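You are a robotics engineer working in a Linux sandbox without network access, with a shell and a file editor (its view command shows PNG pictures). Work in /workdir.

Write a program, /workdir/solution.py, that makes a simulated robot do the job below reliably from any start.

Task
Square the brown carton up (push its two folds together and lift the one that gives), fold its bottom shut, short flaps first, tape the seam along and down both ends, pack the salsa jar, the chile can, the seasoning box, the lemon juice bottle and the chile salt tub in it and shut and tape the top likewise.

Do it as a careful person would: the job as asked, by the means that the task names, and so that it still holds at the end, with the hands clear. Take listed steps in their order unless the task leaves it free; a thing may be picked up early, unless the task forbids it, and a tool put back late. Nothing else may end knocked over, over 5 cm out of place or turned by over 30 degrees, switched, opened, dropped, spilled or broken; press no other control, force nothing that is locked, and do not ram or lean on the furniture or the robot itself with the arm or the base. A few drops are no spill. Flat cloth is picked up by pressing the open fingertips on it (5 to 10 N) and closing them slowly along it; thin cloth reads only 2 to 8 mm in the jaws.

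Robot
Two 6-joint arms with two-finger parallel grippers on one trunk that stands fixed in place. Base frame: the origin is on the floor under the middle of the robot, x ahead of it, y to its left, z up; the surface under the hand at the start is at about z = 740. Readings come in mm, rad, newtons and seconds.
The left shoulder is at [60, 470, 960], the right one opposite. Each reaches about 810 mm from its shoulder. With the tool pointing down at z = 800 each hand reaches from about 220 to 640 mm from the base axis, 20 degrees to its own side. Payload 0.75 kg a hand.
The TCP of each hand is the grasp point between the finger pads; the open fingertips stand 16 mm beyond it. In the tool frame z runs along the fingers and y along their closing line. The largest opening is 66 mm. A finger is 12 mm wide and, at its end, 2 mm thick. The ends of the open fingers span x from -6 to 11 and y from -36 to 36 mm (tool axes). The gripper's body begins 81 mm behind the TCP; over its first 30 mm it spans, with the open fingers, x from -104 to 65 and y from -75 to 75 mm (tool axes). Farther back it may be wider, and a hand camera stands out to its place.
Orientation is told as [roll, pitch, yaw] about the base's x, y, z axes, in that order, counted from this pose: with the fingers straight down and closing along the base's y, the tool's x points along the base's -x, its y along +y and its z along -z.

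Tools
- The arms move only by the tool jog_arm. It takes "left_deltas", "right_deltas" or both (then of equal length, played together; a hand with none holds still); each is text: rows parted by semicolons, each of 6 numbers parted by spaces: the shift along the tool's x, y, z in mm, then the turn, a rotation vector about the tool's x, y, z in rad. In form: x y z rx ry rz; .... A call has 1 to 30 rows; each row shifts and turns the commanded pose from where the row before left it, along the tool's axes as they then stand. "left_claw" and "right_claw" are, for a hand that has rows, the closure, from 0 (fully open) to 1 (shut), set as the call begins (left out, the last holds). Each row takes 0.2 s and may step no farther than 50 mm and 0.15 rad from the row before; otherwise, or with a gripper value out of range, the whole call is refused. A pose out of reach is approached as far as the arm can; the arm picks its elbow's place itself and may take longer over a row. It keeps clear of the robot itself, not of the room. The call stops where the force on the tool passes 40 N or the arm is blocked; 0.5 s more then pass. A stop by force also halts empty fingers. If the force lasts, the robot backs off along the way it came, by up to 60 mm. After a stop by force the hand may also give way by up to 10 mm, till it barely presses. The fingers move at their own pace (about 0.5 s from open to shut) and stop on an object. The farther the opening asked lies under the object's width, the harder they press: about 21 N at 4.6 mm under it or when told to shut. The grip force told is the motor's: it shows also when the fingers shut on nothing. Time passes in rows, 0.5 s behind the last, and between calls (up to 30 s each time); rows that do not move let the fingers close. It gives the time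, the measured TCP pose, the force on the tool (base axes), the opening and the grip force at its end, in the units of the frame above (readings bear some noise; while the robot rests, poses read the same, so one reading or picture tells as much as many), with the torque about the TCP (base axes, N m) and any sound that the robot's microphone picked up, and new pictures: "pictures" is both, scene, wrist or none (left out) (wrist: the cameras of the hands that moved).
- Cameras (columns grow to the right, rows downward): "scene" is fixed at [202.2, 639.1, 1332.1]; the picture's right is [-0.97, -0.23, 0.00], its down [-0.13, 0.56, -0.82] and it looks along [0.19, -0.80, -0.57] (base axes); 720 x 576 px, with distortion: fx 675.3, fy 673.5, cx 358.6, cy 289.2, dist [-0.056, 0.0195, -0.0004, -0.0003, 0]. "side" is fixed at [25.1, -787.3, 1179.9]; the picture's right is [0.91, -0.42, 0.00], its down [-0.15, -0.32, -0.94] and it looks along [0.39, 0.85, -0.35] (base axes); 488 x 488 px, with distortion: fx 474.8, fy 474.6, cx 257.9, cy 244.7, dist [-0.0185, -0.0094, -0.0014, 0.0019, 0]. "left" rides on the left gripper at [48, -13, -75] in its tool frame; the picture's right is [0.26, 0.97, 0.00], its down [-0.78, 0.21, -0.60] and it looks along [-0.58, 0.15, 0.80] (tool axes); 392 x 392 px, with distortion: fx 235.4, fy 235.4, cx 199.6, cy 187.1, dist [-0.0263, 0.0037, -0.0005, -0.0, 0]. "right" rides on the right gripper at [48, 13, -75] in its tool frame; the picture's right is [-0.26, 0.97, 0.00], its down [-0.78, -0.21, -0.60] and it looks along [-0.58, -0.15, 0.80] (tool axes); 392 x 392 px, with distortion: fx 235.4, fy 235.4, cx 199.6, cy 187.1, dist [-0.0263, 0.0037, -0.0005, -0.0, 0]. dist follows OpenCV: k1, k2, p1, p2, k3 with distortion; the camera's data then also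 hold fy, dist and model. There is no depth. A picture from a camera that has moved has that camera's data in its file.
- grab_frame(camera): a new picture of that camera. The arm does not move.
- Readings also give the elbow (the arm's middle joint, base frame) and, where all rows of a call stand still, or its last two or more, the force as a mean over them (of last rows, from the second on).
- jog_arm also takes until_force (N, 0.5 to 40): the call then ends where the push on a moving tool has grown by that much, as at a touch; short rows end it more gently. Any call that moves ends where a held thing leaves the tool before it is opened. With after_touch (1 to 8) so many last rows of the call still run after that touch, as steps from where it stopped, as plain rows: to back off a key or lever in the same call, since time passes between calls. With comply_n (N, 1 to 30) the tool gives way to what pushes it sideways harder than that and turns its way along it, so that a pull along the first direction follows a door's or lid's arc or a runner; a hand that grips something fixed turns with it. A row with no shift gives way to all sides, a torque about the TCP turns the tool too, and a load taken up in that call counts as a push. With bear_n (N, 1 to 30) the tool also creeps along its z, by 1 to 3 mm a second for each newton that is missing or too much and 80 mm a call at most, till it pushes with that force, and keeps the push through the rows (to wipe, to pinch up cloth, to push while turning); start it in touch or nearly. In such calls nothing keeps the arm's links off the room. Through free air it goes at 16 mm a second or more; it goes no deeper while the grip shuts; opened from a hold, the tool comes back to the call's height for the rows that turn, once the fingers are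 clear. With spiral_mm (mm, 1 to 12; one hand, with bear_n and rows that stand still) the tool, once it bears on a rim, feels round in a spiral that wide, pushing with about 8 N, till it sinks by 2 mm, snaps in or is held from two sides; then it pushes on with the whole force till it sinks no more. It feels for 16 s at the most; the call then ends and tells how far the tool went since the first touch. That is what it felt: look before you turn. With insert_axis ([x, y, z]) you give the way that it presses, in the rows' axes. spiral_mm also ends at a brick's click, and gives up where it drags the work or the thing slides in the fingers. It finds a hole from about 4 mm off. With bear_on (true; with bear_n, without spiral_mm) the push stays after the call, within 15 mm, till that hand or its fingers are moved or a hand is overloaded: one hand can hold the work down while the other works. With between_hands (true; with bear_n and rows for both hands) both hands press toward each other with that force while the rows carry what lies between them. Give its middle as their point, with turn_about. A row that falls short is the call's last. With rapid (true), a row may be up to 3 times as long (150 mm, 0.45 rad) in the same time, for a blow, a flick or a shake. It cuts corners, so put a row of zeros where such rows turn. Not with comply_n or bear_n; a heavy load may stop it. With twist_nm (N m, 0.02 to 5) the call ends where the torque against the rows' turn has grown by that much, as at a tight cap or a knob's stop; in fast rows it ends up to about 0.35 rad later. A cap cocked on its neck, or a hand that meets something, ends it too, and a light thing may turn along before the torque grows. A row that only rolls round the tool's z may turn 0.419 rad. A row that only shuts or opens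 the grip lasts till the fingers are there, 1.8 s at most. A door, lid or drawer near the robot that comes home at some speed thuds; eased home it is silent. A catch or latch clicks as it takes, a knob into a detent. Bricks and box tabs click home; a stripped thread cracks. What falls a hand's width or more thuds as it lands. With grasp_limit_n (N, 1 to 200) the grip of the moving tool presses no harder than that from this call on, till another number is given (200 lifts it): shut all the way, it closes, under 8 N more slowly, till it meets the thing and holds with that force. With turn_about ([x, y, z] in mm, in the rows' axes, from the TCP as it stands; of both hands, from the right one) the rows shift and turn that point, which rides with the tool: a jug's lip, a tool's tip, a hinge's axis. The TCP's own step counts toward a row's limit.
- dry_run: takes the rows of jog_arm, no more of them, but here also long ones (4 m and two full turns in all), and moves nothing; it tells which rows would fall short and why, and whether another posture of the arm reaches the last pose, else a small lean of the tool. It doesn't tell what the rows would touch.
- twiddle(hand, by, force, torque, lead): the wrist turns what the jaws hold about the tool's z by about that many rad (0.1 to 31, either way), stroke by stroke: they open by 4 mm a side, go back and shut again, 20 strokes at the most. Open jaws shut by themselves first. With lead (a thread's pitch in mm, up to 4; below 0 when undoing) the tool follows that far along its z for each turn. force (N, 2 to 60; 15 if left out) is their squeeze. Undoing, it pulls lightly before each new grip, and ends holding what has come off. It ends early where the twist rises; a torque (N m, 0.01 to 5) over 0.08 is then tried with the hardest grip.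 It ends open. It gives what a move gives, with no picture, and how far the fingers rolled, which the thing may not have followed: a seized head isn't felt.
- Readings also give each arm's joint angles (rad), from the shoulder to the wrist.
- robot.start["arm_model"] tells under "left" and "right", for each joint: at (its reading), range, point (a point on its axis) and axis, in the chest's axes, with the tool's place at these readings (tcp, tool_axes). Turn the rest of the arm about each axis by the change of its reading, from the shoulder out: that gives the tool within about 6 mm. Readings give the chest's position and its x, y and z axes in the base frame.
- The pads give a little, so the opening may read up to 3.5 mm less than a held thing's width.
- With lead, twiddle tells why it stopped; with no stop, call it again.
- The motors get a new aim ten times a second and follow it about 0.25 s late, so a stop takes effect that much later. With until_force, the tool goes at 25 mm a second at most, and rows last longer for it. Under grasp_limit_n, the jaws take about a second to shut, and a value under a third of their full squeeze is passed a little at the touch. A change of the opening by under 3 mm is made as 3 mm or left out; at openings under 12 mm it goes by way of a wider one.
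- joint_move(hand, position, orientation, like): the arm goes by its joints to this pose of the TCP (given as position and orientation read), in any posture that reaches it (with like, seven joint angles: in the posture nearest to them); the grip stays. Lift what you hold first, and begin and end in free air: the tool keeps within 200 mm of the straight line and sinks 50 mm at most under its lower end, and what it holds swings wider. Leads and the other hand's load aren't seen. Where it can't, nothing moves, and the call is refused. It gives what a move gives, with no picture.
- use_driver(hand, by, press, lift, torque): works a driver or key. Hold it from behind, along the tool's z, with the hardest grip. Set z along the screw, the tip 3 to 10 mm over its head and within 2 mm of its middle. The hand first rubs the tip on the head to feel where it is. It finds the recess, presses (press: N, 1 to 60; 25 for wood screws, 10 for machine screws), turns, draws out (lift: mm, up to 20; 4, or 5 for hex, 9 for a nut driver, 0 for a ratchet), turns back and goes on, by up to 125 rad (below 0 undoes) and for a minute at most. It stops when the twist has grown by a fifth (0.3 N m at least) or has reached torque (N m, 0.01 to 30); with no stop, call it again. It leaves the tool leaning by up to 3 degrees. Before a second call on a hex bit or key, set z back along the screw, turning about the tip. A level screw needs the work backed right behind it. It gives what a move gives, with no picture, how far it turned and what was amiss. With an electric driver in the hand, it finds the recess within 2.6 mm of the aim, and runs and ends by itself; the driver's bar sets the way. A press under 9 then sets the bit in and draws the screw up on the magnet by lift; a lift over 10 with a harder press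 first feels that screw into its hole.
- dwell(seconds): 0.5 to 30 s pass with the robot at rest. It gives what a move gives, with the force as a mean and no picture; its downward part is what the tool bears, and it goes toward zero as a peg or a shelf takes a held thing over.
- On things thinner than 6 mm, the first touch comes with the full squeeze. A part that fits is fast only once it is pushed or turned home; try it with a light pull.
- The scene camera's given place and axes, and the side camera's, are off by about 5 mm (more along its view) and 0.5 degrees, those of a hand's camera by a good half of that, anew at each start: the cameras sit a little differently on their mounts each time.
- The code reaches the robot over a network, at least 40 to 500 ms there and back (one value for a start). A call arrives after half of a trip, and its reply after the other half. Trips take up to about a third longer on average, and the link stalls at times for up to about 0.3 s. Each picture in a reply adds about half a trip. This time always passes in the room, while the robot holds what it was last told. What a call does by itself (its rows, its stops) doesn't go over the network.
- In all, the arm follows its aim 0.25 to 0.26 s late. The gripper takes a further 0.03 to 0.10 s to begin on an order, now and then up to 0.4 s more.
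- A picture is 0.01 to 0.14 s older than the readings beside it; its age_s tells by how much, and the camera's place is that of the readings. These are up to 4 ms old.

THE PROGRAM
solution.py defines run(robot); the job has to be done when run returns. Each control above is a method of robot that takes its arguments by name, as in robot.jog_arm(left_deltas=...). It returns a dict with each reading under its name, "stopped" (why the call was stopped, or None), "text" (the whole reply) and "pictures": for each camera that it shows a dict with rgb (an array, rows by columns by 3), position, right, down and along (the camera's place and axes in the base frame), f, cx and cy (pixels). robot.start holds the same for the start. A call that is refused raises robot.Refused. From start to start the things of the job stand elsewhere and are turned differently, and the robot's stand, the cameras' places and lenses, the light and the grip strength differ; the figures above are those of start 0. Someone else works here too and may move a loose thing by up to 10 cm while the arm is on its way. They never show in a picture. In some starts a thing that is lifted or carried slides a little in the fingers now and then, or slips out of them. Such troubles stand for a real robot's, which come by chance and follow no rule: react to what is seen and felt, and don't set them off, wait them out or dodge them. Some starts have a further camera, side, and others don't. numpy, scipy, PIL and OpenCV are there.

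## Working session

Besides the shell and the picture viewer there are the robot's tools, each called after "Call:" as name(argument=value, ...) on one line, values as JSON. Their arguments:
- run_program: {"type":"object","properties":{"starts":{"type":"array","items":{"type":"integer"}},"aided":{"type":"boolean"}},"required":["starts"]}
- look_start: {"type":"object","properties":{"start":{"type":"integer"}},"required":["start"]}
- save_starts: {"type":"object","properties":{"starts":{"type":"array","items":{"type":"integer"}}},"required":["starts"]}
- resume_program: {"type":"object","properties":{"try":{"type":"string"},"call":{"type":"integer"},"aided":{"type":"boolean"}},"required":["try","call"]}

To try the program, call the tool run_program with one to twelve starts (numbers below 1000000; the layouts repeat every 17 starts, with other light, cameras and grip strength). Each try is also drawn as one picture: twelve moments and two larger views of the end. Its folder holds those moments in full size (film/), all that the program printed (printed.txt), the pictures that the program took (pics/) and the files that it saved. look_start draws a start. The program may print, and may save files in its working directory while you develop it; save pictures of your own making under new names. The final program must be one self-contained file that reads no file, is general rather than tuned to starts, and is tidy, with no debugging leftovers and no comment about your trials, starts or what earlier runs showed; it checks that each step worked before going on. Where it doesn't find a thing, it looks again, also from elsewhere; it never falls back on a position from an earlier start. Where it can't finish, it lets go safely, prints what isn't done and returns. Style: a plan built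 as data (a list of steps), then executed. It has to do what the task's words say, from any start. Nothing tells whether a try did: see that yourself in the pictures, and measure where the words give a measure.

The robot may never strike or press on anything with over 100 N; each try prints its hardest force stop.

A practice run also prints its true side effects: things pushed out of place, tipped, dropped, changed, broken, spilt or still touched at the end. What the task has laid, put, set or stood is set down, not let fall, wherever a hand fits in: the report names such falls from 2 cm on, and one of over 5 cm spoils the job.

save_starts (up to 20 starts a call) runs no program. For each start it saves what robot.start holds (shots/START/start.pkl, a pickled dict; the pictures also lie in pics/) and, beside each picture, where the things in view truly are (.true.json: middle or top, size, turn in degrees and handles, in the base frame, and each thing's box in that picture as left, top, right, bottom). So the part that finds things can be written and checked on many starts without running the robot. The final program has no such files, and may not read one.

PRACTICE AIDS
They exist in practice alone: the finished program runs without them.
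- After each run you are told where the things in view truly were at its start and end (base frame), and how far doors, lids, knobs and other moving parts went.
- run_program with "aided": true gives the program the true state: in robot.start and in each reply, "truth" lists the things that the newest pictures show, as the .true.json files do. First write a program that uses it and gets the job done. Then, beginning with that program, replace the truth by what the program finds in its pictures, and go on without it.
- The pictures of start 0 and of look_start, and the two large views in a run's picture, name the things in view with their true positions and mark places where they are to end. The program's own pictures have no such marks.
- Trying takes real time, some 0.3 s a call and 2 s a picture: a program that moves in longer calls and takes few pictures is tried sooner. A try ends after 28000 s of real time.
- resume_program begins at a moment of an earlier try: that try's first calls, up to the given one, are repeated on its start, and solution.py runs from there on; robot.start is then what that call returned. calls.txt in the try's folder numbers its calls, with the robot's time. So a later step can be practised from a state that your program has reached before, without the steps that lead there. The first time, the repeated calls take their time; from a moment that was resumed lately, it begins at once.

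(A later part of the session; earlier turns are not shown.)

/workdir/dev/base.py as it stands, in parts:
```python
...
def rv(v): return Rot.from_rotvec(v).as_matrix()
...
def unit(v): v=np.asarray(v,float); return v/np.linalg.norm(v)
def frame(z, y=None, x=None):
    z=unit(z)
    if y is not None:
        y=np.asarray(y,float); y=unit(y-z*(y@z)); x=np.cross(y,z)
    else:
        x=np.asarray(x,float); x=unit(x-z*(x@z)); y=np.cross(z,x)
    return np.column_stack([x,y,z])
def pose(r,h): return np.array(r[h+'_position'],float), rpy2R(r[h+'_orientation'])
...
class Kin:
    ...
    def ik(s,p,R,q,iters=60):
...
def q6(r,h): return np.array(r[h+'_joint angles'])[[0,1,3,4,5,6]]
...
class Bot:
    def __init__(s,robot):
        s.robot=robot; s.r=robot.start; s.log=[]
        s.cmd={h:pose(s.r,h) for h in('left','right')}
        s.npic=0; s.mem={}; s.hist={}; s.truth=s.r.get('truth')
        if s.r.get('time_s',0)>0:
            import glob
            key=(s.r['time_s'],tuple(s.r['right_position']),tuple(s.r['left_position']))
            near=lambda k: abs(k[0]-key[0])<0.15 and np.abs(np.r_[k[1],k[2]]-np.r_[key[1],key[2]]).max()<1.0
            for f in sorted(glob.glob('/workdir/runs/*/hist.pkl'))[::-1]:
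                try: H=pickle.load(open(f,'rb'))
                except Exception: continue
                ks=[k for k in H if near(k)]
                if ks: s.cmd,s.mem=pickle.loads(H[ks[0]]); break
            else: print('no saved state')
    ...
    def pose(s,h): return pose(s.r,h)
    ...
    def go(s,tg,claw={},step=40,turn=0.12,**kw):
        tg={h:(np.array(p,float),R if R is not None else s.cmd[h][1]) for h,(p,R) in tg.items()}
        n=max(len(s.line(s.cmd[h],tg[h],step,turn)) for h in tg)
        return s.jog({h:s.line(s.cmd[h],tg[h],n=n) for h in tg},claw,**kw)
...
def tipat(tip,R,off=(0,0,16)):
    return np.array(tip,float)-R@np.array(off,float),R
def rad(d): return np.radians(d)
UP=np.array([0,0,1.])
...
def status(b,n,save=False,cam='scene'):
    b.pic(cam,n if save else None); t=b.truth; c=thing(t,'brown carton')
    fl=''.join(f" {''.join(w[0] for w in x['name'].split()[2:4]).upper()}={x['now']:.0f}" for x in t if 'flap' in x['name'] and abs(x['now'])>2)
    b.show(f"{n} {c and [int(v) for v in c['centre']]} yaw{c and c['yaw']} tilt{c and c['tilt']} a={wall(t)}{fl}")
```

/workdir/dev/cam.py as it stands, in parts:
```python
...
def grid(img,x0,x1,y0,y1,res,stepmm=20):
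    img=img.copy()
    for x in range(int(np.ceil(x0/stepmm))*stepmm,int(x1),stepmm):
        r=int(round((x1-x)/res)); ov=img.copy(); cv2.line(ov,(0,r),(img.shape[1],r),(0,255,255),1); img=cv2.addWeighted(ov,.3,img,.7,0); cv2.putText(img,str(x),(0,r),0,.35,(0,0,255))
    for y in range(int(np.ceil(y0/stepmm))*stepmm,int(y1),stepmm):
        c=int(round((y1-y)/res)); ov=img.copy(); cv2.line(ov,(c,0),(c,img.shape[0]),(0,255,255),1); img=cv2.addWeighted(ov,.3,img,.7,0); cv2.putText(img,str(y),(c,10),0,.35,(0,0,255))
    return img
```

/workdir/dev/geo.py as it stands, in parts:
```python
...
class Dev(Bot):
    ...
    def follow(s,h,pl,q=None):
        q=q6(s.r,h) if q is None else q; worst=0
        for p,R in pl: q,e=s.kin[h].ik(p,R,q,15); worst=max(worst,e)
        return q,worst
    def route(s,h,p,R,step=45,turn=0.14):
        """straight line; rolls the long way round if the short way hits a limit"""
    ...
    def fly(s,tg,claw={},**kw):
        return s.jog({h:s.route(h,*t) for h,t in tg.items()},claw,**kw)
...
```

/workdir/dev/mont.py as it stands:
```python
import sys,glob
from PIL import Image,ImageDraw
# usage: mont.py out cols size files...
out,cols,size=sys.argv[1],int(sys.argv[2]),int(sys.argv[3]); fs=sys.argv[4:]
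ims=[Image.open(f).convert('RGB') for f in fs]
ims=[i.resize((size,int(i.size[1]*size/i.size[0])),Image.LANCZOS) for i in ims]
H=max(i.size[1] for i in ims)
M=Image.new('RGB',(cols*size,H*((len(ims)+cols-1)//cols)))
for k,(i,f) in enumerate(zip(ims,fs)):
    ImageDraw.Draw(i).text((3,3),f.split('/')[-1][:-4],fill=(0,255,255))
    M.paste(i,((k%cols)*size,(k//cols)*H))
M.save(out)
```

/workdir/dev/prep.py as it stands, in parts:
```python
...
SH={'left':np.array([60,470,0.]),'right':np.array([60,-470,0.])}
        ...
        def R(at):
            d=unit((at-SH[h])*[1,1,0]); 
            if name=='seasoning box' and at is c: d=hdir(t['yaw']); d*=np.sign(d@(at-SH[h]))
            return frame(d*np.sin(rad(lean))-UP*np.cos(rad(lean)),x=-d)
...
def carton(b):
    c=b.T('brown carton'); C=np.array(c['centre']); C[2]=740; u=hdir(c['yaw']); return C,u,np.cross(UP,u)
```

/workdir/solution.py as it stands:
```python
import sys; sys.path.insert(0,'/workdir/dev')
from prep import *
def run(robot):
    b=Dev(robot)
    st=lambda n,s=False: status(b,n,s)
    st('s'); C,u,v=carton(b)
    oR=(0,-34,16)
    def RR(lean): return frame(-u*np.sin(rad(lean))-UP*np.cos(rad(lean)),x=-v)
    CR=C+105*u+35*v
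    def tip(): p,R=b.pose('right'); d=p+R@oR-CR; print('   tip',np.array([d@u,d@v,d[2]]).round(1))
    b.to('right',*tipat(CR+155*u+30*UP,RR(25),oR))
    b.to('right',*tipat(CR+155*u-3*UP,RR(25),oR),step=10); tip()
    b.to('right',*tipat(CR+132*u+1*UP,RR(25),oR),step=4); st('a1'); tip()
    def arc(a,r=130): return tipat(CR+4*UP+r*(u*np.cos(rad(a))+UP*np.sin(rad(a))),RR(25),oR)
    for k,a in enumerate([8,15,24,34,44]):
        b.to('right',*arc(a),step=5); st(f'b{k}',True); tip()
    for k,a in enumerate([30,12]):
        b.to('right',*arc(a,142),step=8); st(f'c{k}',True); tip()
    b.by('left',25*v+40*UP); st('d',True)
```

Call:
resume_program(try="038_start7", call=86, aided=true)

```text
start 7: the program ran to its end; ended at 167 s after 21 calls; force stops 0; side effects: kit salsa is still touched; kit chiles is still touched; kit mix is still touched; kit juice is still touched; kit salt is still touched; picture: runs/039_start7/film.png
truly, at the start (base frame, mm): brown carton middle [315.0, 75.0, 742.0], turned -90.0 degrees; salsa jar middle [417.0, 287.0, 778.0], turned 28.0 degrees; brown carton inside top [268.0, 75.0, 813.0], turned -90.0 degrees; chile can middle [499.0, 32.0, 770.0], turned 83.0 degrees; seasoning box middle [526.0, 219.0, 779.0], turned 67.0 degrees; lemon juice bottle middle [474.0, -83.0, 782.0], turned -48.0 degrees; chile salt tub middle [490.0, -160.0, 781.0], turned -90.0 degrees; brown carton back wall middle [315.0, -65.0, 751.0], turned to 178.0 degrees (shut 90.0, open 0.0); brown carton back top flap middle [404.0, -65.0, 751.0], turned to 0.0 degrees (shut 90.0, open 0.0); brown carton back bottom flap middle [226.0, -65.0, 751.0], turned to 0.0 degrees (shut 90.0, open 0.0); red tape gun middle [356.0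, -283.0, 769.0], turned 5.0 degrees; brown carton front top flap middle [404.0, 75.0, 742.0], turned to 0.0 degrees (shut 90.0, open 0.0); brown carton left wall middle [315.0, 110.0, 748.0], turned to 2.0 degrees (shut 90.0, open 0.0); brown carton left top flap middle [400.0, 110.0, 748.0], turned to 0.0 degrees (shut 90.0, open 0.0); brown carton front bottom flap middle [226.0, 75.0, 742.0], turned to 0.0 degrees (shut 90.0, open 0.0); brown carton left bottom flap middle [230.0, 110.0, 748.0], turned to 0.0 degrees (shut 90.0, open 0.0)
truly, at the end (base frame, mm): brown carton middle [294.0, 130.0, 742.0], turned -88.0 degrees; salsa jar middle [61.0, 243.0, 871.0], turned -35.0 degrees; brown carton inside top [247.0, 129.0, 814.0], turned -88.0 degrees; chile can middle [97.0, 63.0, 863.0], turned 43.0 degrees; seasoning box middle [22.0, 145.0, 872.0], turned 85.0 degrees; lemon juice bottle middle [75.0, -116.0, 875.0], turned -1.0 degrees; chile salt tub middle [67.0, -231.0, 874.0], turned -34.0 degrees; brown carton front top flap middle [383.0, 133.0, 742.0], turned to -0.0 degrees (shut 90.0, open 0.0); brown carton left top flap middle [378.0, 168.0, 748.0], turned to 0.4 degrees (shut 90.0, open 0.0); brown carton back wall middle [298.0, -10.0, 751.0], turned to 178.0 degrees (shut 90.0, open 0.0); brown carton back top flap middle [387.0, -7.0, 751.0], turned to 0.0 degrees (shut 90.0, open 0.0); brown carton back bottom flap middle [209.0, -12.0, 750.0], turned to 0.6 degrees (shut 90.0, open 0.0); brown carton left wall middle [293.0, 165.0, 748.0], turned to 2.0 degrees (shut 90.0, open 0.0); red tape gun middle [356.0, -283.0, 769.0], turned 5.0 degrees; brown carton left bottom flap middle [208.0, 163.0, 748.0], turned to 0.0 degrees (shut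 90.0, open 0.0); brown carton front bottom flap middle [205.0, 128.0, 742.0], turned to 0.3 degrees (shut 90.0, open 0.0)
truly, parts that move: brown carton back wall turns from 90 (shut) to 0 (open) degrees: 178 at the start, 169.4 to 178 on the way, 178 at the end; brown carton back top flap turns from 90 (shut) to 0 (open) degrees: 0 at the start, 0 to 0 on the way, 0 at the end; brown carton back bottom flap turns from 90 (shut) to 0 (open) degrees: 0 at the start, 0 to 0.6 on the way, 0.6 at the end; brown carton front top flap turns from 90 (shut) to 0 (open) degrees: 0 at the start, -0.5 to 0 on the way, -0 at the end; brown carton left wall turns from 90 (shut) to 0 (open) degrees: 2 at the start, 2 to 10.6 on the way, 2 at the end; brown carton left top flap turns from 90 (shut) to 0 (open) degrees: 0 at the start, 0 to 0.5 on the way, 0.4 at the end; brown carton front bottom flap turns from 90 (shut) to 0 (open) degrees: 0 at the start, 0 to 0.3 on the way, 0.3 at the end; brown carton left bottom flap turns from 90 (shut) to 0 (open) degrees: 0 at the start, 0 to 0 on the way, 0 at the end
s [293, 130, 742] yaw-88.0 tilt0 a=2.0 t=140.4 | l p=[422. 120. 753.] d=[ -2.   3. -11.] F=[-13.  10.  15.] g=0.0 | r p=[ 369. -105.  840.] d=[ 2.  0. -3.] F=[-1. -1.  1.] g=65.7
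   tip [152.1   2.7   4.1]
a1 [293, 130, 742] yaw-88.0 tilt0 a=2.0 t=146.0 | l p=[422. 120. 753.] d=[ -2.   3. -10.] F=[-10.   8.  15.] g=0.0 | r p=[338. -86. 773.] d=[-3.  5. -3.] F=[ -8. -13.   8.] g=65.9
   tip [136.6   1.9   3.7]
b0 [293, 130, 742] yaw-88.0 tilt0 a=4.7 t=148.4 | l p=[422. 120. 753.] d=[ -2.   3. -10.] F=[-12.  10.  14.] g=0.0 | r p=[335. -85. 780.] d=[-0.  6. 11.] F=[ 1. -0. -8.] g=65.9
   tip [135.7  -0.8  11.2]
b1 [293, 130, 742] yaw-88.0 tilt0 a=10.6 t=150.9 | l p=[423. 120. 753.] d=[ -2.   3. -10.] F=[-10.   9.  14.] g=0.0 | r p=[334. -82. 795.] d=[ 1.  7. 12.] F=[  1.  -1. -11.] g=65.9
   tip [133.3  -1.6  26.3]
b2 [294, 130, 742] yaw-88.0 tilt0 a=2.0 t=153.6 | l p=[423. 120. 753.] d=[ -2.   3. -11.] F=[-9.  8. 14.] g=0.0 | r p=[333. -71. 817.] d=[2. 2. 9.] F=[ 1.  1. -8.] g=65.7
   tip [121.3  -2.7  48.5]
b3 [294, 130, 742] yaw-88.0 tilt0 a=2.0 t=156.2 | l p=[423. 120. 753.] d=[ -2.   3. -11.] F=[-9.  8. 14.] g=0.0 | r p=[333. -60. 835.] d=[ 1.  3. 10.] F=[ 1.  0. -8.] g=65.7
   tip [110.8  -1.9  66.6]
b4 [294, 130, 742] yaw-88.0 tilt0 a=2.0 t=158.9 | l p=[423. 120. 753.] d=[ -2.   3. -11.] F=[-7.  6. 15.] g=0.0 | r p=[333. -45. 854.] d=[ 1.  2. 10.] F=[-1. -0. -6.] g=65.7
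   tip [95.6 -1.3 85.1]
c0 [294, 130, 742] yaw-88.0 tilt0 a=2.0 t=161.6 | l p=[423. 120. 753.] d=[ -3.   3. -11.] F=[-6.  6. 14.] g=0.0 | r p=[334. -70. 838.] d=[ 2. -2.  6.] F=[ 8. 10. -5.] g=65.7
   tip [120.7  -1.7  69.1]
c1 [294, 130, 742] yaw-88.0 tilt0 a=2.0 t=164.4 | l p=[423. 120. 753.] d=[ -3.   3. -11.] F=[-7.  6. 15.] g=0.0 | r p=[336. -83. 810.] d=[-1. -6. -8.] F=[2. 2. 4.] g=65.7
   tip [132.8   1.5  40.7]
d [294, 130, 742] yaw-88.0 tilt0 a=2.0 t=166.4 | l p=[444. 123. 784.] d=[ 1.  2. -2.] F=[-16.  11.   3.] g=0.0 | r p=[337. -83. 809.] d=[-1. -5. -7.] F=[0. 1. 4.] g=65.7
```

```bash
cd /workdir; sed -i 's/def arc(a,r=130)/def arc(a,r=120)/; s/CR+132\*u+1\*UP/CR+126*u+2*UP/; s/arc(a,142)/arc(a,136)/' solution.py
```

```text
(no output)
```

Call:
resume_program(try="038_start7", call=86, aided=true)

```text
start 7: the program ran to its end; ended at 167 s after 21 calls; force stops 0; side effects: kit salsa is still touched; kit chiles is still touched; kit mix is still touched; kit juice is still touched; kit salt is still touched; picture: runs/040_start7/film.png
truly, at the start (base frame, mm): brown carton middle [315.0, 75.0, 742.0], turned -90.0 degrees; salsa jar middle [417.0, 287.0, 778.0], turned 28.0 degrees; brown carton inside top [268.0, 75.0, 813.0], turned -90.0 degrees; chile can middle [499.0, 32.0, 770.0], turned 83.0 degrees; seasoning box middle [526.0, 219.0, 779.0], turned 67.0 degrees; lemon juice bottle middle [474.0, -83.0, 782.0], turned -48.0 degrees; chile salt tub middle [490.0, -160.0, 781.0], turned -90.0 degrees; brown carton back wall middle [315.0, -65.0, 751.0], turned to 178.0 degrees (shut 90.0, open 0.0); brown carton back top flap middle [404.0, -65.0, 751.0], turned to 0.0 degrees (shut 90.0, open 0.0);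 brown carton back bottom flap middle [226.0, -65.0, 751.0], turned to 0.0 degrees (shut 90.0, open 0.0); red tape gun middle [356.0, -283.0, 769.0], turned 5.0 degrees; brown carton front top flap middle [404.0, 75.0, 742.0], turned to 0.0 degrees (shut 90.0, open 0.0); brown carton left wall middle [315.0, 110.0, 748.0], turned to 2.0 degrees (shut 90.0, open 0.0); brown carton left top flap middle [400.0, 110.0, 748.0], turned to 0.0 degrees (shut 90.0, open 0.0); brown carton front bottom flap middle [226.0, 75.0, 742.0], turned to 0.0 degrees (shut 90.0, open 0.0); brown carton left bottom flap middle [230.0, 110.0, 748.0], turned to 0.0 degrees (shut 90.0, open 0.0)
truly, at the end (base frame, mm): brown carton middle [299.0, 139.0, 742.0], turned -89.0 degrees; salsa jar middle [61.0, 243.0, 871.0], turned -35.0 degrees; brown carton inside top [252.0, 138.0, 814.0], turned -89.0 degrees; chile can middle [97.0, 63.0, 863.0], turned 43.0 degrees; seasoning box middle [22.0, 145.0, 872.0], turned 85.0 degrees; lemon juice bottle middle [75.0, -116.0, 875.0], turned -1.0 degrees; chile salt tub middle [67.0, -231.0, 874.0], turned -34.0 degrees; brown carton right wall middle [302.0, -35.0, 755.0], turned to 11.1 degrees (shut 90.0, open 0.0); brown carton front top flap middle [388.0, 140.0, 742.0], turned to -0.2 degrees (shut 90.0, open 0.0); brown carton right top flap middle [386.0, -34.0, 756.0], turned to 0.1 degrees (shut 90.0, open 0.0); brown carton left top flap middle [383.0, 177.0, 759.0], turned to 0.0 degrees (shut 90.0, open 0.0); brown carton back wall middle [301.0, 1.0, 773.0], turned to 168.9 degrees (shut 90.0, open 0.0); brown carton back top flap middle [390.0, 3.0, 773.0], turned to 0.4 degrees (shut 90.0, open 0.0); brown carton back bottom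 flap middle [212.0, 0.0, 772.0], turned to 0.8 degrees (shut 90.0, open 0.0); brown carton left wall middle [298.0, 175.0, 759.0], turned to 11.1 degrees (shut 90.0, open 0.0); red tape gun middle [356.0, -283.0, 769.0], turned 5.0 degrees
truly, parts that move: brown carton back wall turns from 90 (shut) to 0 (open) degrees: 178 at the start, 146.2 to 178 on the way, 168.9 at the end; brown carton back top flap turns from 90 (shut) to 0 (open) degrees: 0 at the start, 0 to 0.4 on the way, 0.4 at the end; brown carton back bottom flap turns from 90 (shut) to 0 (open) degrees: 0 at the start, 0 to 3.5 on the way, 0.8 at the end; brown carton front top flap turns from 90 (shut) to 0 (open) degrees: 0 at the start, -10.8 to 0.7 on the way, -0.2 at the end; brown carton left wall turns from 90 (shut) to 0 (open) degrees: 2 at the start, 2 to 33.8 on the way, 11.1 at the end; brown carton left top flap turns from 90 (shut) to 0 (open) degrees: 0 at the start, 0 to 0.4 on the way, 0 at the end; brown carton front bottom flap turns from 90 (shut) to 0 (open) degrees: 0 at the start, 0 to 1 on the way, 1 at the end; brown carton left bottom flap turns from 90 (shut) to 0 (open) degrees: 0 at the start, 0 to 0 on the way, 0 at the end
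s [293, 130, 742] yaw-88.0 tilt0 a=2.0 t=140.4 | l p=[422. 120. 753.] d=[ -2.   3. -11.] F=[-13.  10.  15.] g=0.0 | r p=[ 369. -105.  840.] d=[ 2.  0. -3.] F=[-1. -1.  1.] g=65.7
   tip [152.2   2.6   3.9]
a1 [293, 130, 742] yaw-88.0 tilt0 a=2.0 t=146.3 | l p=[423. 120. 753.] d=[ -2.   3. -10.] F=[-12.  10.  15.] g=0.0 | r p=[339. -86. 772.] d=[-4. 10. -2.] F=[-10. -17.  11.] g=65.9
   tip [136.1   3.    3.7]
b0 [295, 132, 742] yaw-89.0 tilt0 a=3.8 t=148.8 | l p=[424. 121. 753.] d=[ -3.   2. -10.] F=[-10.   8.  14.] g=0.0 | r p=[338. -82. 776.] d=[-3. 14. 13.] F=[-2. -7. -6.] g=65.9
   tip [133.3   1.8   8.1]
b1 [295, 133, 742] yaw-89.0 tilt0 a=8.5 t=151.0 | l p=[424. 122. 753.] d=[ -4.   2. -11.] F=[-9.  8. 14.] g=0.0 | r p=[337. -79. 788.] d=[-2. 14. 16.] F=[  0.  -7. -10.] g=65.9
   tip [130.7   0.5  19.6]
b2 [296, 133, 746] yaw-89.0 tilt2 a=11.5 FT=-6 t=153.4 | l p=[425. 122. 753.] d=[ -4.   2. -11.] F=[-8.  8. 15.] g=0.0 | r p=[336. -77. 799.] d=[-1. 17. 22.] F=[ -1.  -7. -13.] g=65.9
   tip [128.4  -0.6  31.5]
b3 [296, 133, 749] yaw-89.0 tilt3 a=11.9 FT=-11 BB=4 t=156.2 | l p=[425. 122. 754.] d=[ -5.   2. -12.] F=[-6.  6. 16.] g=0.0 | r p=[336. -74. 806.] d=[-2. 25. 34.] F=[ -1. -10. -20.] g=65.9
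   tip [126.7  -1.1  39.2]
b4 [299, 139, 742] yaw-89.0 tilt1 a=33.8 t=158.9 | l p=[428. 126. 753.] d=[ -8.  -2. -11.] F=[-5.  7. 14.] g=0.0 | r p=[340. -49. 842.] d=[-6. 13. 14.] F=[ 1. -4. -4.] g=65.9
   tip [100.5   4.3  74. ]
c0 [299, 139, 742] yaw-89.0 tilt0 a=11.1 t=161.6 | l p=[428. 125. 753.] d=[ -8.  -2. -11.] F=[-4.  5. 13.] g=0.0 | r p=[333. -66. 833.] d=[ 2. -1.  8.] F=[ 8. 10. -6.] g=65.7
   tip [116.7  -1.7  64.4]
c1 [299, 139, 742] yaw-89.0 tilt0 a=11.1 t=164.4 | l p=[428. 125. 753.] d=[ -8.  -2. -11.] F=[-4.  6. 13.] g=0.0 | r p=[337. -78. 808.] d=[-2. -4. -7.] F=[1. 2. 4.] g=65.7
   tip [128.4   2.2  38.9]
d [299, 139, 742] yaw-89.0 tilt0 a=11.1 t=166.4 | l p=[444. 122. 784.] d=[ 1.  2. -2.] F=[-16.  12.   3.] g=0.0 | r p=[337. -79. 807.] d=[-1. -4. -6.] F=[ 0. -0.  3.] g=65.7
```

```bash
cd /workdir
tail -2 runs/040_start7/calls.txt
cat > solution.py <<'E'
import sys; sys.path.insert(0,'/workdir/dev')
from prep import *
def run(robot):
    b=Dev(robot)
    st=lambda n,s=False: status(b,n,s)
    st('s'); C,u,v=carton(b)
    oR=(0,-34,16)
    def RR(lean): return frame(-u*np.sin(rad(lean))-UP*np.cos(rad(lean)),x=-v)
    CR=C+105*u
    def tip(): p,R=b.pose('right'); d=p+R@oR-CR; print('   tip',np.array([d@u,d@v,d[2]]).round(1))
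    def arc(a,r=120): return tipat(CR+4*UP+r*(u*np.cos(rad(a))+UP*np.sin(rad(a))),RR(25),oR)
    LF=C-105*u
    RL=frame(u*np.sin(rad(45))-UP*np.cos(rad(45)),x=-u)
    b.by('left',(0,0,90)); b.by('right',30*u)
    b.fly({'left':tipat(LF-30*u+100*UP,RL),'right':tipat(CR+165*u+40*UP,RR(25),oR)},{'left':0})
    b.go({'left':tipat(LF-25*u-6*UP,RL),'right':tipat(CR+160*u+12*UP,RR(25),oR)},step=15)
    b.go({'left':tipat(LF+0*u-1*UP,RL),'right':tipat(CR+130*u+14*UP,RR(25),oR)},step=5); st('c',True); tip()
    for k,a in enumerate([20,32,45,60,75,90,105]):
        b.to('right',*arc(a),step=8); st(f'd{k}',True); tip()
    b.by('left',-60*u+30*UP,step=15); b.by('left',-60*u+160*UP); st('e',True)
    for k,(a,r) in enumerate([(120,112),(135,104),(150,96),(165,90),(182,88),(150,85),(120,82),(95,82)]):
        b.to('right',*arc(a,r),step=8); st(f'f{k}',True); tip()
    b.by('right',50*u+20*UP,step=10); st('g',True)
E
python3 dev/fake.py 040 166.4
```

```text
106 166.4 s jog_arm
107 166.8 s grab_frame
s c    tip [130.   0.  14.]
d0    tip [112.8   0.   45. ]
d1    tip [101.8  -0.   67.6]
d2    tip [84.9 -0.  88.9]
d3    tip [ 60.   -0.  107.9]
d4    tip [ 31.1  -0.  119.9]
d5    tip [  0.  -0. 124.]
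d6    tip [-31.1  -0.  119.9]
e f0    tip [-56.  -0. 101.]
f1    tip [-73.5  -0.   77.5]
f2    tip [-83.1  -0.   52. ]
f3    tip [-86.9  -0.   27.3]
f4    tip [-87.9   0.    0.9]
f5    tip [-73.6  -0.   46.5]
f6    tip [-41.  -0.  75.]
f7    tip [-7.1 -0.  85.7]
g 
```

Call:
resume_program(try="040_start7", call=107, aided=true)

```text
start 7: the program ran to its end; ended at 222 s after 42 calls; force stops 1, the hardest at 40 N; side effects: kit salsa is still touched; kit chiles is still touched; kit mix is still touched; kit juice is still touched; kit salt is still touched; picture: runs/041_start7/film.png
truly, at the start (base frame, mm): brown carton middle [315.0, 75.0, 742.0], turned -90.0 degrees; salsa jar middle [417.0, 287.0, 778.0], turned 28.0 degrees; brown carton inside top [268.0, 75.0, 813.0], turned -90.0 degrees; chile can middle [499.0, 32.0, 770.0], turned 83.0 degrees; seasoning box middle [526.0, 219.0, 779.0], turned 67.0 degrees; lemon juice bottle middle [474.0, -83.0, 782.0], turned -48.0 degrees; chile salt tub middle [490.0, -160.0, 781.0], turned -90.0 degrees; brown carton back wall middle [315.0, -65.0, 751.0], turned to 178.0 degrees (shut 90.0, open 0.0); brown carton back top flap middle [404.0, -65.0, 751.0], turned to 0.0 degrees (shut 90.0, open 0.0); brown carton back bottom flap middle [226.0, -65.0, 751.0], turned to 0.0 degrees (shut 90.0, open 0.0); red tape gun middle [356.0, -283.0, 769.0], turned 5.0 degrees; brown carton front top flap middle [404.0, 75.0, 742.0], turned to 0.0 degrees (shut 90.0, open 0.0); brown carton left wall middle [315.0, 110.0, 748.0], turned to 2.0 degrees (shut 90.0, open 0.0); brown carton left top flap middle [400.0, 110.0, 748.0], turned to 0.0 degrees (shut 90.0, open 0.0); brown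 carton front bottom flap middle [226.0, 75.0, 742.0], turned to 0.0 degrees (shut 90.0, open 0.0); brown carton left bottom flap middle [230.0, 110.0, 748.0], turned to 0.0 degrees (shut 90.0, open 0.0)
truly, at the end (base frame, mm): brown carton middle [294.0, 139.0, 742.0], turned -88.0 degrees; salsa jar middle [61.0, 243.0, 871.0], turned -35.0 degrees; brown carton inside top [247.0, 138.0, 813.0], turned -88.0 degrees; chile can middle [97.0, 63.0, 863.0], turned 43.0 degrees; seasoning box middle [22.0, 145.0, 872.0], turned 85.0 degrees; lemon juice bottle middle [75.0, -116.0, 875.0], turned -1.0 degrees; chile salt tub middle [67.0, -231.0, 874.0], turned -34.0 degrees; brown carton back wall middle [298.0, 0.0, 757.0], turned to 175.2 degrees (shut 90.0, open 0.0); brown carton back top flap middle [387.0, 2.0, 757.0], turned to 0.4 degrees (shut 90.0, open 0.0); brown carton back bottom flap middle [209.0, -3.0, 757.0], turned to 0.5 degrees (shut 90.0, open 0.0); brown carton front top flap middle [383.0, 142.0, 742.0], turned to 0.0 degrees (shut 90.0, open 0.0); brown carton front bottom flap middle [205.0, 137.0, 742.0], turned to 1.0 degrees (shut 90.0, open 0.0); brown carton left wall middle [293.0, 175.0, 751.0], turned to 4.8 degrees (shut 90.0, open 0.0); brown carton left top flap middle [378.0, 177.0, 751.0], turned to 0.0 degrees (shut 90.0, open 0.0); brown carton left bottom flap middle [208.0, 172.0, 752.0], turned to -1.1 degrees (shut 90.0, open 0.0); red tape gun middle [356.0, -283.0, 769.0], turned 5.0 degrees
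truly, parts that move: brown carton back wall turns from 90 (shut) to 0 (open) degrees: 178 at the start, 146.2 to 178 on the way, 175.2 at the end; brown carton back top flap turns from 90 (shut) to 0 (open) degrees: 0 at the start, 0 to 0.4 on the way, 0.4 at the end; brown carton back bottom flap turns from 90 (shut) to 0 (open) degrees: 0 at the start, 0 to 3.5 on the way, 0.5 at the end; brown carton front top flap turns from 90 (shut) to 0 (open) degrees: 0 at the start, -10.8 to 0.7 on the way, 0 at the end; brown carton left wall turns from 90 (shut) to 0 (open) degrees: 2 at the start, 2 to 33.8 on the way, 4.8 at the end; brown carton left top flap turns from 90 (shut) to 0 (open) degrees: 0 at the start, 0 to 0.4 on the way, 0 at the end; brown carton front bottom flap turns from 90 (shut) to 0 (open) degrees: 0 at the start, 0 to 1 on the way, 1 at the end; brown carton left bottom flap turns from 90 (shut) to 0 (open) degrees: 0 at the start, -1.2 to 0 on the way, -1.1 at the end
0 a=11.1 t=188.8 | l p=[298. 280. 753.] d=[-0.  0. -0.] F=[-2. -1.  1.] g=65.7 | r p=[302.  23. 889.] d=[-1.  4. -1.] F=[ -7. -11.  -0.] g=65.7
   tip [ 34.7   1.1 120.5]
d5 [298, 147, 742] yaw-89.0 tilt0 a=11.1 t=191.2 | l p=[298. 280. 753.] d=[-0.  0. -0.] F=[-1.  0.  1.] g=65.7 | r p=[301.  55. 894.] d=[-1.  3. -1.] F=[ -6. -12.   0.] g=65.7
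   tip [  3.2   0.8 125.1]
d6 [298, 147, 742] yaw-89.0 tilt0 a=11.1 t=193.6 | l p=[298. 280. 753.] d=[-0.  0. -0.] F=[0. 0. 0.] g=65.7 | r p=[302.  87. 888.] d=[-2.  2.  1.] F=[ -8. -15.  -0.] g=65.7
   tip [-28.7   1.5 119.1]
e [298, 147, 742] yaw-89.0 tilt0 a=11.1 t=198.1 | l p=[290. 398. 939.] d=[6. 2. 4.] F=[ 1. -0. -6.] g=65.7 | r p=[302.  88. 888.] d=[-2.  1.  0.] F=[ -6. -11.   0.] g=65.7
f0 [298, 147, 742] yaw-89.0 tilt0 a=11.1 t=200.6 | l p=[291. 398. 940.] d=[5. 2. 3.] F=[ 2. -1. -7.] g=65.7 | r p=[302. 111. 870.] d=[-3.  3. -0.] F=[ -7. -16.   0.] g=65.7
   tip [-53.1   2.6 101.5]
f1 [298, 147, 742] yaw-89.0 tilt0 a=11.1 t=202.9 | l p=[291. 398. 941.] d=[5. 2. 2.] F=[ 2. -0. -5.] g=65.7 | r p=[303. 129. 846.] d=[-4.  3. -0.] F=[ -9. -19.   1.] g=65.7
   tip [-70.6   4.2  77.8]
f2 [298, 147, 742] yaw-89.0 tilt0 a=11.1 t=205.3 | l p=[291. 398. 941.] d=[5. 2. 2.] F=[ 2.  1. -5.] g=65.7 | r p=[301. 139. 821.] d=[-2.  3.  0.] F=[ -8. -19.   2.] g=65.7
   tip [-80.3   2.2  51.9]
f3 [298, 147, 742] yaw-89.0 tilt0 a=5.6 t=207.8 | l p=[292. 399. 941.] d=[4. 2. 2.] F=[ 1.  0. -4.] g=65.7 | r p=[302. 142. 796.] d=[-3.  3.  0.] F=[ -8. -19.   3.] g=65.7
   tip [-83.2   3.1  27.3]
f4 [300, 152, 742] yaw-89.0 tilt0 a=2.0 t=210.2 | l p=[292. 399. 942.] d=[4. 2. 2.] F=[ 2. -0. -4.] g=65.7 | r p=[304. 148. 788.] d=[ -5.  -2. -18.] F=[ -6. -16.  17.] g=65.8
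   tip [-89.8   5.2  18.3]
f5 [294, 139, 742] yaw-88.0 tilt0 a=4.8 t=213.2 | l p=[292. 399. 942.] d=[4. 2. 2.] F=[ 2. -1. -4.] g=65.7 | r p=[298. 130. 798.] d=[ 1.  1. 18.] F=[10. 21. -5.] g=65.7
   tip [-71.8  -1.5  29.3]
f6 [294, 139, 742] yaw-88.0 tilt0 a=4.8 t=216.1 | l p=[292. 399. 942.] d=[4. 2. 2.] F=[ 2.  1. -4.] g=65.7 | r p=[299.  98. 828.] d=[ 1.  2. 16.] F=[ 9. 20. -5.] g=65.7
   tip [-38.8  -0.9  60. ]
f7 [294, 139, 742] yaw-88.0 tilt0 a=4.8 t=218.6 | l p=[292. 399. 942.] d=[4. 1. 1.] F=[ 2.  1. -3.] g=65.7 | r p=[299.  64. 841.] d=[ 1.  1. 14.] F=[ 8. 18. -3.] g=65.7
   tip [-5.5 -1.1 72.5]
g [294, 139, 742] yaw-88.0 tilt0 a=4.8 t=221.4 | l p=[292. 399. 942.] d=[4. 1. 1.] F=[ 2.  0. -3.] g=65.7 | r p=[300.  16. 865.] d=[ 1. -0. 10.] F=[ 8. 13. -3.] g=65.7
```

```bash
cd /workdir; head -16 runs/041_start7/printed.txt | cut -c1-220; python3 dev/mont.py pics/m.png 2 720 runs/041_start7/{c,d0,d1,d2}.png
```

```text
no saved state
s [299, 139, 742] yaw-89.0 tilt0 a=11.1 t=166.8 | l p=[444. 123. 784.] d=[0. 0. 0.] F=[-16.  11.   3.] g=0.0 | r p=[337. -79. 807.] d=[0. 0. 0.] F=[1. 1. 3.] g=65.7
  STOP stopped in row 2 (left hand): the force on the tool passed its limit at 40 N (the readings are from after the stop); the commanded pose is now the measured one
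c [299, 139, 742] yaw-89.0 tilt0 a=10.9 t=176.2 | l p=[298. 280. 753.] d=[0. 0. 0.] F=[-0. -2.  1.] g=65.7 | r p=[ 303. -105.  780.] d=[0. 0. 0.] F=[-2. -1. -0.] g=65.7
   tip [162.9  -0.9  11.4]
d0 [298, 147, 742] yaw-89.0 tilt0 a=11.1 t=179.3 | l p=[298. 280. 753.] d=[ 0.  0. -0.] F=[-2.  1.  2.] g=65.7 | r p=[303. -58. 813.] d=[-0.  4.  1.] F=[-3. -5. -1.] g=65.7
   tip [116.7  -0.   44.2]
d1 [298, 147, 742] yaw-89.0 tilt0 a=11.1 t=181.7 | l p=[298. 280. 753.] d=[-0.  0. -0.] F=[-2.  0.  1.] g=65.7 | r p=[303. -51. 824.] d=[-1.  7. 13.] F=[ 1.  1. -8.] g=65.7
   tip [109.8   0.3  55.4]
d2 [298, 147, 742] yaw-89.0 tilt0 a=11.1 t=184.0 | l p=[298. 280. 753.] d=[-0.  0. -0.] F=[-2.  0.  1.] g=65.7 | r p=[303. -32. 845.] d=[-2.  5. 13.] F=[ 0. -1. -7.] g=65.7
   tip [90.7  1.  76.8]
d3 [298, 147, 742] yaw-89.0 tilt0 a=11.1 t=186.4 | l p=[298. 280. 753.] d=[-0.  0. -0.] F=[-1.  1.  0.] g=65.7 | r p=[304.  -6. 877.] d=[-2.  4.  0.] F=[-6. -8.  1.] g=65.7
   tip [ 63.8   1.9 107.8]
d4 [298, 147, 742] yaw-89.0 tilt0 a=11.1 t=188.8 | l p=[298. 280. 753.] d=[-0.  0. -0.] F=[-2. -1.  1.] g=65.7 | r p=[302.  23. 889.] d=[-1.  4. -1.] F=[ -7. -11.  -0.] g=65.7
   tip [ 34.7   1.1 120.5]
d5 [298, 147, 742] yaw-89.0 tilt0 a=11.1 t=191.2 | l p=[298. 280. 753.] d=[-0.  0. -0.] F=[-1.  0.  1.] g=65.7 | r p=[301.  55. 894.] d=[-1.  3. -1.] F=[ -6. -12.   0.] g=65.7
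```

View /workdir/pics/m.png

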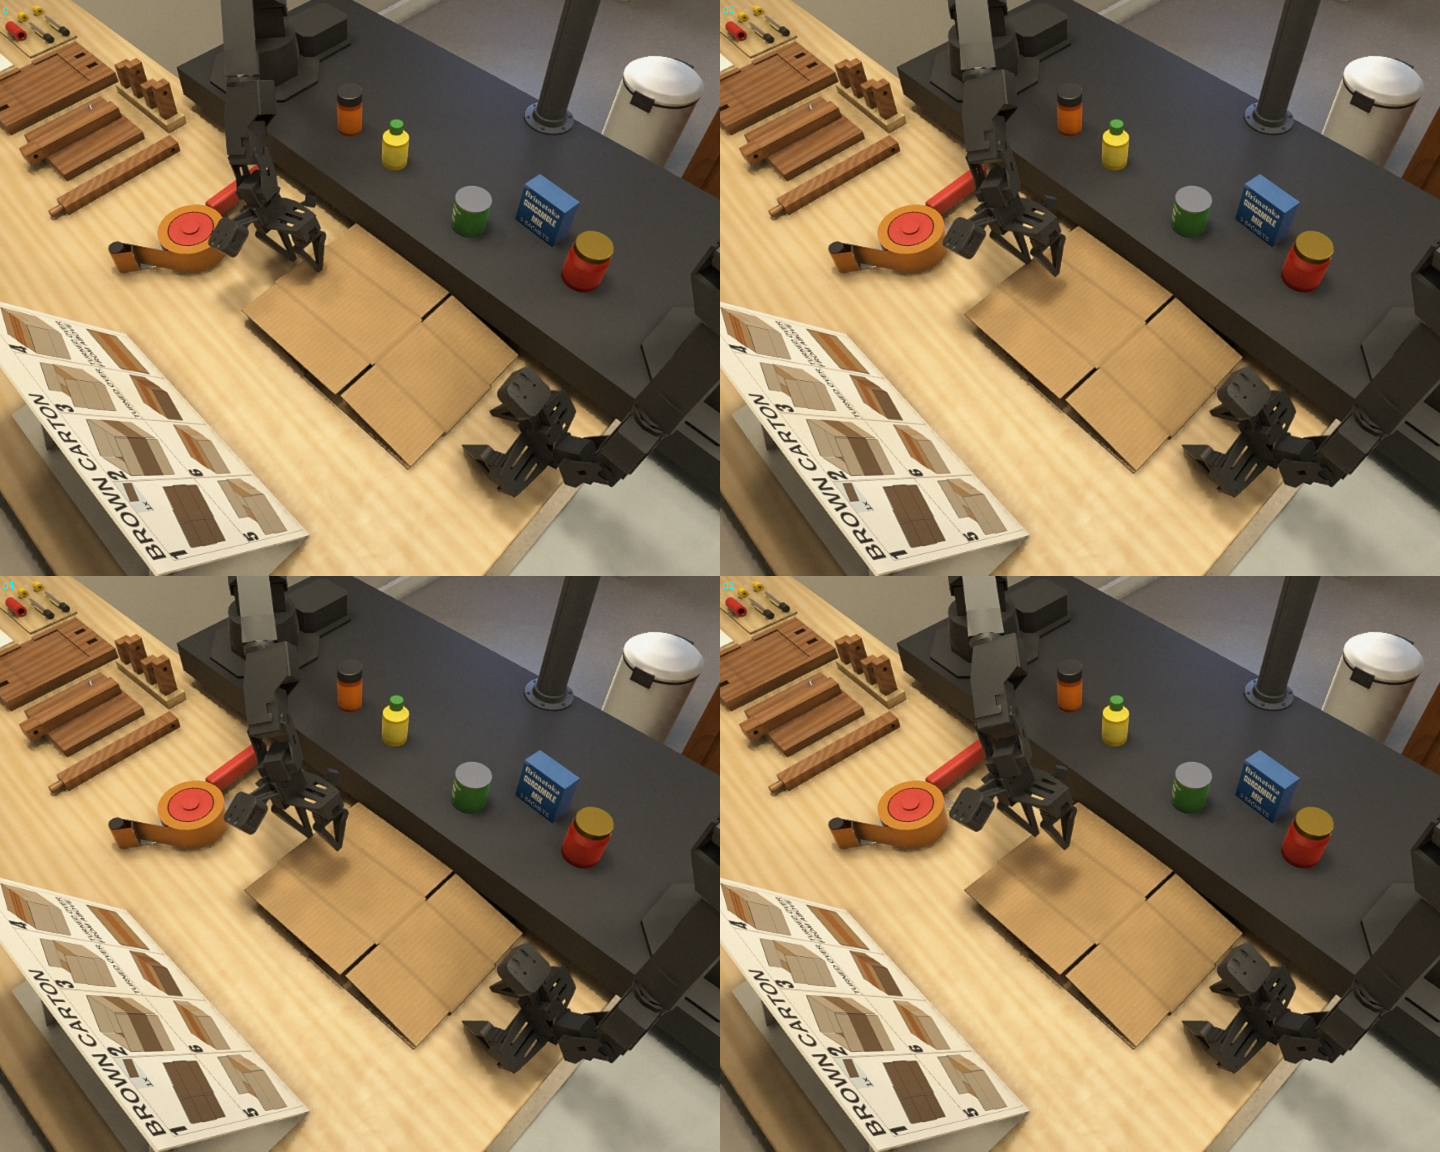

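```bash
cd /workdir; sed -i 's/abs(k\[0\]-key\[0\])<0.15/abs(k[0]-key[0])<0.8/' dev/base.py
cat > solution.py <<'E'
import sys; sys.path.insert(0,'/workdir/dev')
from prep import *
def run(robot):
    b=Dev(robot); rng=np.random.default_rng(1); L=[]
    for k in range(14):
        tg={}
        for h,s in(('left',1),('right',-1)):
            while True:
                p=np.array([rng.uniform(230,430),s*rng.uniform(110,260),rng.uniform(960,1060)]); d=unit((p-SH[h])*[1,1,0]); l=rng.uniform(0,75)
                d=rv(UP*rng.uniform(-.5,.5))@d
                R=frame(d*np.sin(rad(l))-UP*np.cos(rad(l)),x=-d*np.cos(rad(l))-UP*np.sin(rad(l)))@rv([0,0,rng.uniform(-1,1)])
                if b.follow(h,b.route(h,p,R))[1]<1: break
            tg[h]=(p,R)
        b.fly(tg); L.append((dict(b.cmd),{k:v for k,v in b.r.items() if k!='pictures'}))
        for j in range(4):
            d=unit(rng.normal(size=3))*rng.choice([3,6,12,25])
            b.go({h:(b.cmd[h][0]+d,None) for h in tg},step=10); L.append((dict(b.cmd),{k:v for k,v in b.r.items() if k!='pictures'}))
    pickle.dump((b.kin,L),open('fric.pkl','wb'))
E
```

```text
(no output)
```

Call:
run_program(starts=[7,20])

```text
start 7: the program ran to its end; ended at 125 s after 72 calls; force stops 0; side effects: none; picture: runs/042_start7/film.png
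truly, at the start (base frame, mm): brown carton middle [315.0, 75.0, 742.0], turned -90.0 degrees; salsa jar middle [417.0, 287.0, 778.0], turned 28.0 degrees; brown carton inside top [268.0, 75.0, 813.0], turned -90.0 degrees; chile can middle [499.0, 32.0, 770.0], turned 83.0 degrees; seasoning box middle [526.0, 219.0, 779.0], turned 67.0 degrees; lemon juice bottle middle [474.0, -83.0, 782.0], turned -48.0 degrees; chile salt tub middle [490.0, -160.0, 781.0], turned -90.0 degrees; brown carton back wall middle [315.0, -65.0, 751.0], turned to 178.0 degrees (shut 90.0, open 0.0); brown carton back top flap middle [404.0, -65.0, 751.0], turned to 0.0 degrees (shut 90.0, open 0.0); brown carton back bottom flap middle [226.0, -65.0, 751.0], turned to 0.0 degrees (shut 90.0, open 0.0); red tape gun middle [356.0, -283.0, 769.0], turned 5.0 degrees; brown carton front top flap middle [404.0, 75.0, 742.0], turned to 0.0 degrees (shut 90.0, open 0.0); brown carton left wall middle [315.0, 110.0, 748.0], turned to 2.0 degrees (shut 90.0, open 0.0); brown carton left top flap middle [400.0, 110.0, 748.0], turned to 0.0 degrees (shut 90.0, open 0.0); brown carton front bottom flap middle [226.0, 75.0, 742.0], turned to 0.0 degrees (shut 90.0, open 0.0); brown carton left bottom flap middle [230.0, 110.0, 748.0], turned to 0.0 degrees (shut 90.0, open 0.0)
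truly, at the end (base frame, mm): brown carton middle [315.0, 75.0, 742.0], turned -90.0 degrees; salsa jar middle [417.0, 287.0, 778.0], turned 28.0 degrees; brown carton inside top [268.0, 75.0, 813.0], turned -90.0 degrees; chile can middle [499.0, 32.0, 770.0], turned 83.0 degrees; seasoning box middle [526.0, 219.0, 779.0], turned 67.0 degrees; lemon juice bottle middle [474.0, -83.0, 782.0], turned -48.0 degrees; chile salt tub middle [490.0, -160.0, 781.0], turned -90.0 degrees; brown carton back wall middle [315.0, -65.0, 751.0], turned to 178.0 degrees (shut 90.0, open 0.0); brown carton back bottom flap middle [226.0, -65.0, 751.0], turned to 0.0 degrees (shut 90.0, open 0.0); brown carton back top flap middle [404.0, -65.0, 751.0], turned to 0.0 degrees (shut 90.0, open 0.0); brown carton left wall middle [315.0, 110.0, 748.0], turned to 2.0 degrees (shut 90.0, open 0.0); red tape gun middle [356.0, -283.0, 769.0], turned 5.0 degrees; brown carton left top flap middle [400.0, 110.0, 748.0], turned to 0.0 degrees (shut 90.0, open 0.0); brown carton left bottom flap middle [230.0, 110.0, 748.0], turned to 0.0 degrees (shut 90.0, open 0.0); brown carton front top flap middle [404.0, 75.0, 742.0], turned to 0.0 degrees (shut 90.0, open 0.0); brown carton front bottom flap middle [226.0, 75.0, 742.0], turned to 0.0 degrees (shut 90.0, open 0.0)
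truly, parts that move: brown carton back wall turns from 90 (shut) to 0 (open) degrees: 178 at the start, 178 to 178 on the way, 178 at the end; brown carton back top flap turns from 90 (shut) to 0 (open) degrees: 0 at the start, 0 to 0 on the way, 0 at the end; brown carton back bottom flap turns from 90 (shut) to 0 (open) degrees: 0 at the start, 0 to 0 on the way, 0 at the end; brown carton front top flap turns from 90 (shut) to 0 (open) degrees: 0 at the start, 0 to 0 on the way, 0 at the end; brown carton left wall turns from 90 (shut) to 0 (open) degrees: 2 at the start, 2 to 2 on the way, 2 at the end; brown carton left top flap turns from 90 (shut) to 0 (open) degrees: 0 at the start, 0 to 0 on the way, 0 at the end; brown carton front bottom flap turns from 90 (shut) to 0 (open) degrees: 0 at the start, 0 to 0 on the way, 0 at the end; brown carton left bottom flap turns from 90 (shut) to 0 (open) degrees: 0 at the start, 0 to 0 on the way, 0 at the end

start 20: the program ran to its end; ended at 124 s after 72 calls; force stops 0; side effects: none; picture: runs/042_start20/film.png
truly, at the start (base frame, mm): brown carton middle [404.0, 55.0, 742.0], turned -89.0 degrees; salsa jar middle [427.0, 267.0, 778.0], turned -60.0 degrees; brown carton inside top [357.0, 54.0, 813.0], turned -89.0 degrees; chile can middle [629.0, 299.0, 770.0], turned -127.0 degrees; seasoning box middle [587.0, 184.0, 779.0], turned -15.0 degrees; lemon juice bottle middle [598.0, 68.0, 782.0], turned 70.0 degrees; chile salt tub middle [601.0, -116.0, 781.0], turned -91.0 degrees; brown carton back bottom flap middle [317.0, -87.0, 751.0], turned to 0.0 degrees (shut 90.0, open 0.0); brown carton back wall middle [406.0, -85.0, 751.0], turned to 178.0 degrees (shut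 90.0, open 0.0); brown carton right bottom flap middle [322.0, -122.0, 744.0], turned to -0.0 degrees (shut 90.0, open 0.0); brown carton right wall middle [407.0, -121.0, 744.0], turned to 2.0 degrees (shut 90.0, open 0.0); brown carton front bottom flap middle [315.0, 53.0, 742.0], turned to 0.0 degrees (shut 90.0, open 0.0); brown carton left bottom flap middle [318.0, 88.0, 748.0], turned to 0.0 degrees (shut 90.0, open 0.0); brown carton back top flap middle [495.0, -84.0, 751.0], turned to 0.0 degrees (shut 90.0, open 0.0); brown carton left wall middle [403.0, 90.0, 748.0], turned to 2.0 degrees (shut 90.0, open 0.0); brown carton right top flap middle [492.0, -119.0, 744.0], turned to -0.0 degrees (shut 90.0, open 0.0)
truly, at the end (base frame, mm): brown carton middle [404.0, 55.0, 742.0], turned -89.0 degrees; salsa jar middle [427.0, 267.0, 778.0], turned -60.0 degrees; brown carton inside top [357.0, 54.0, 813.0], turned -89.0 degrees; chile can middle [629.0, 299.0, 770.0], turned -127.0 degrees; seasoning box middle [587.0, 184.0, 779.0], turned -15.0 degrees; lemon juice bottle middle [598.0, 68.0, 782.0], turned 70.0 degrees; chile salt tub middle [601.0, -116.0, 781.0], turned -91.0 degrees; brown carton back bottom flap middle [317.0, -87.0, 751.0], turned to 0.0 degrees (shut 90.0, open 0.0); brown carton right bottom flap middle [322.0, -122.0, 744.0], turned to -0.0 degrees (shut 90.0, open 0.0); brown carton back wall middle [406.0, -85.0, 751.0], turned to 178.0 degrees (shut 90.0, open 0.0); brown carton left bottom flap middle [318.0, 88.0, 748.0], turned to 0.0 degrees (shut 90.0, open 0.0); brown carton right wall middle [407.0, -121.0, 744.0], turned to 2.0 degrees (shut 90.0, open 0.0); brown carton left wall middle [403.0, 90.0, 748.0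], turned to 2.0 degrees (shut 90.0, open 0.0); brown carton front bottom flap middle [315.0, 53.0, 742.0], turned to 0.0 degrees (shut 90.0, open 0.0); red tape gun middle [406.0, -283.0, 769.0], turned 5.0 degrees; brown carton left top flap middle [488.0, 91.0, 748.0], turned to 0.0 degrees (shut 90.0, open 0.0)
truly, parts that move: brown carton back bottom flap turns from 90 (shut) to 0 (open) degrees: 0 at the start, 0 to 0 on the way, 0 at the end; brown carton back wall turns from 90 (shut) to 0 (open) degrees: 178 at the start, 178 to 178 on the way, 178 at the end; brown carton right bottom flap turns from 90 (shut) to 0 (open) degrees: -0 at the start, -0 to -0 on the way, -0 at the end; brown carton right wall turns from 90 (shut) to 0 (open) degrees: 2 at the start, 2 to 2 on the way, 2 at the end; brown carton front bottom flap turns from 90 (shut) to 0 (open) degrees: 0 at the start, 0 to 0 on the way, 0 at the end; brown carton left bottom flap turns from 90 (shut) to 0 (open) degrees: 0 at the start, 0 to 0 on the way, 0 at the end; brown carton back top flap turns from 90 (shut) to 0 (open) degrees: 0 at the start, 0 to 0 on the way, 0 at the end; brown carton left wall turns from 90 (shut) to 0 (open) degrees: 2 at the start, 2 to 2 on the way, 2 at the end
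```

```bash
cd /workdir; cat > /tmp/f.py <<'E'
import sys; sys.path.insert(0,'dev')
from geo import *
import matplotlib; matplotlib.use('Agg'); import matplotlib.pyplot as plt
fig,ax=plt.subplots(4,6,figsize=(20,12))
row=0
for d in('042_start7','042_start20'):
    K,L=pickle.load(open(f'runs/{d}/fric.pkl','rb'))
    for h in('left','right'):
        Q=np.array([q6(r,h) for c,r in L]); 
        Qm=np.array([K[h].ik(*pose(r,h),q6(r,h))[0] for c,r in L])
        Qc=np.array([K[h].ik(*c[h],q6(r,h))[0] for c,r in L])
        print(d,h,'fk err',np.abs(Qm-Q).max(0).round(4)*1000)
        E=(Qc-Qm)*1000; dq=np.diff(Qm,axis=0,prepend=Qm[:1])*1000
        for j in range(6):
            ax[row,j].scatter(np.arcsinh(dq[1:,j]/2),E[1:,j],c=Q[1:,1]); ax[row,j].set_title(f'{d} {h} j{j}'); ax[row,j].grid()
        row+=1
plt.tight_layout(); plt.savefig('pics/m.png',dpi=75)
E
python3 /tmp/f.py
```

```text
Traceback (most recent call last):
  File "/tmp/f.py", line 3, in <module>
    import matplotlib; matplotlib.use('Agg'); import matplotlib.pyplot as plt
    ^^^^^^^^^^^^^^^^^
ModuleNotFoundError: No module named 'matplotlib'
```

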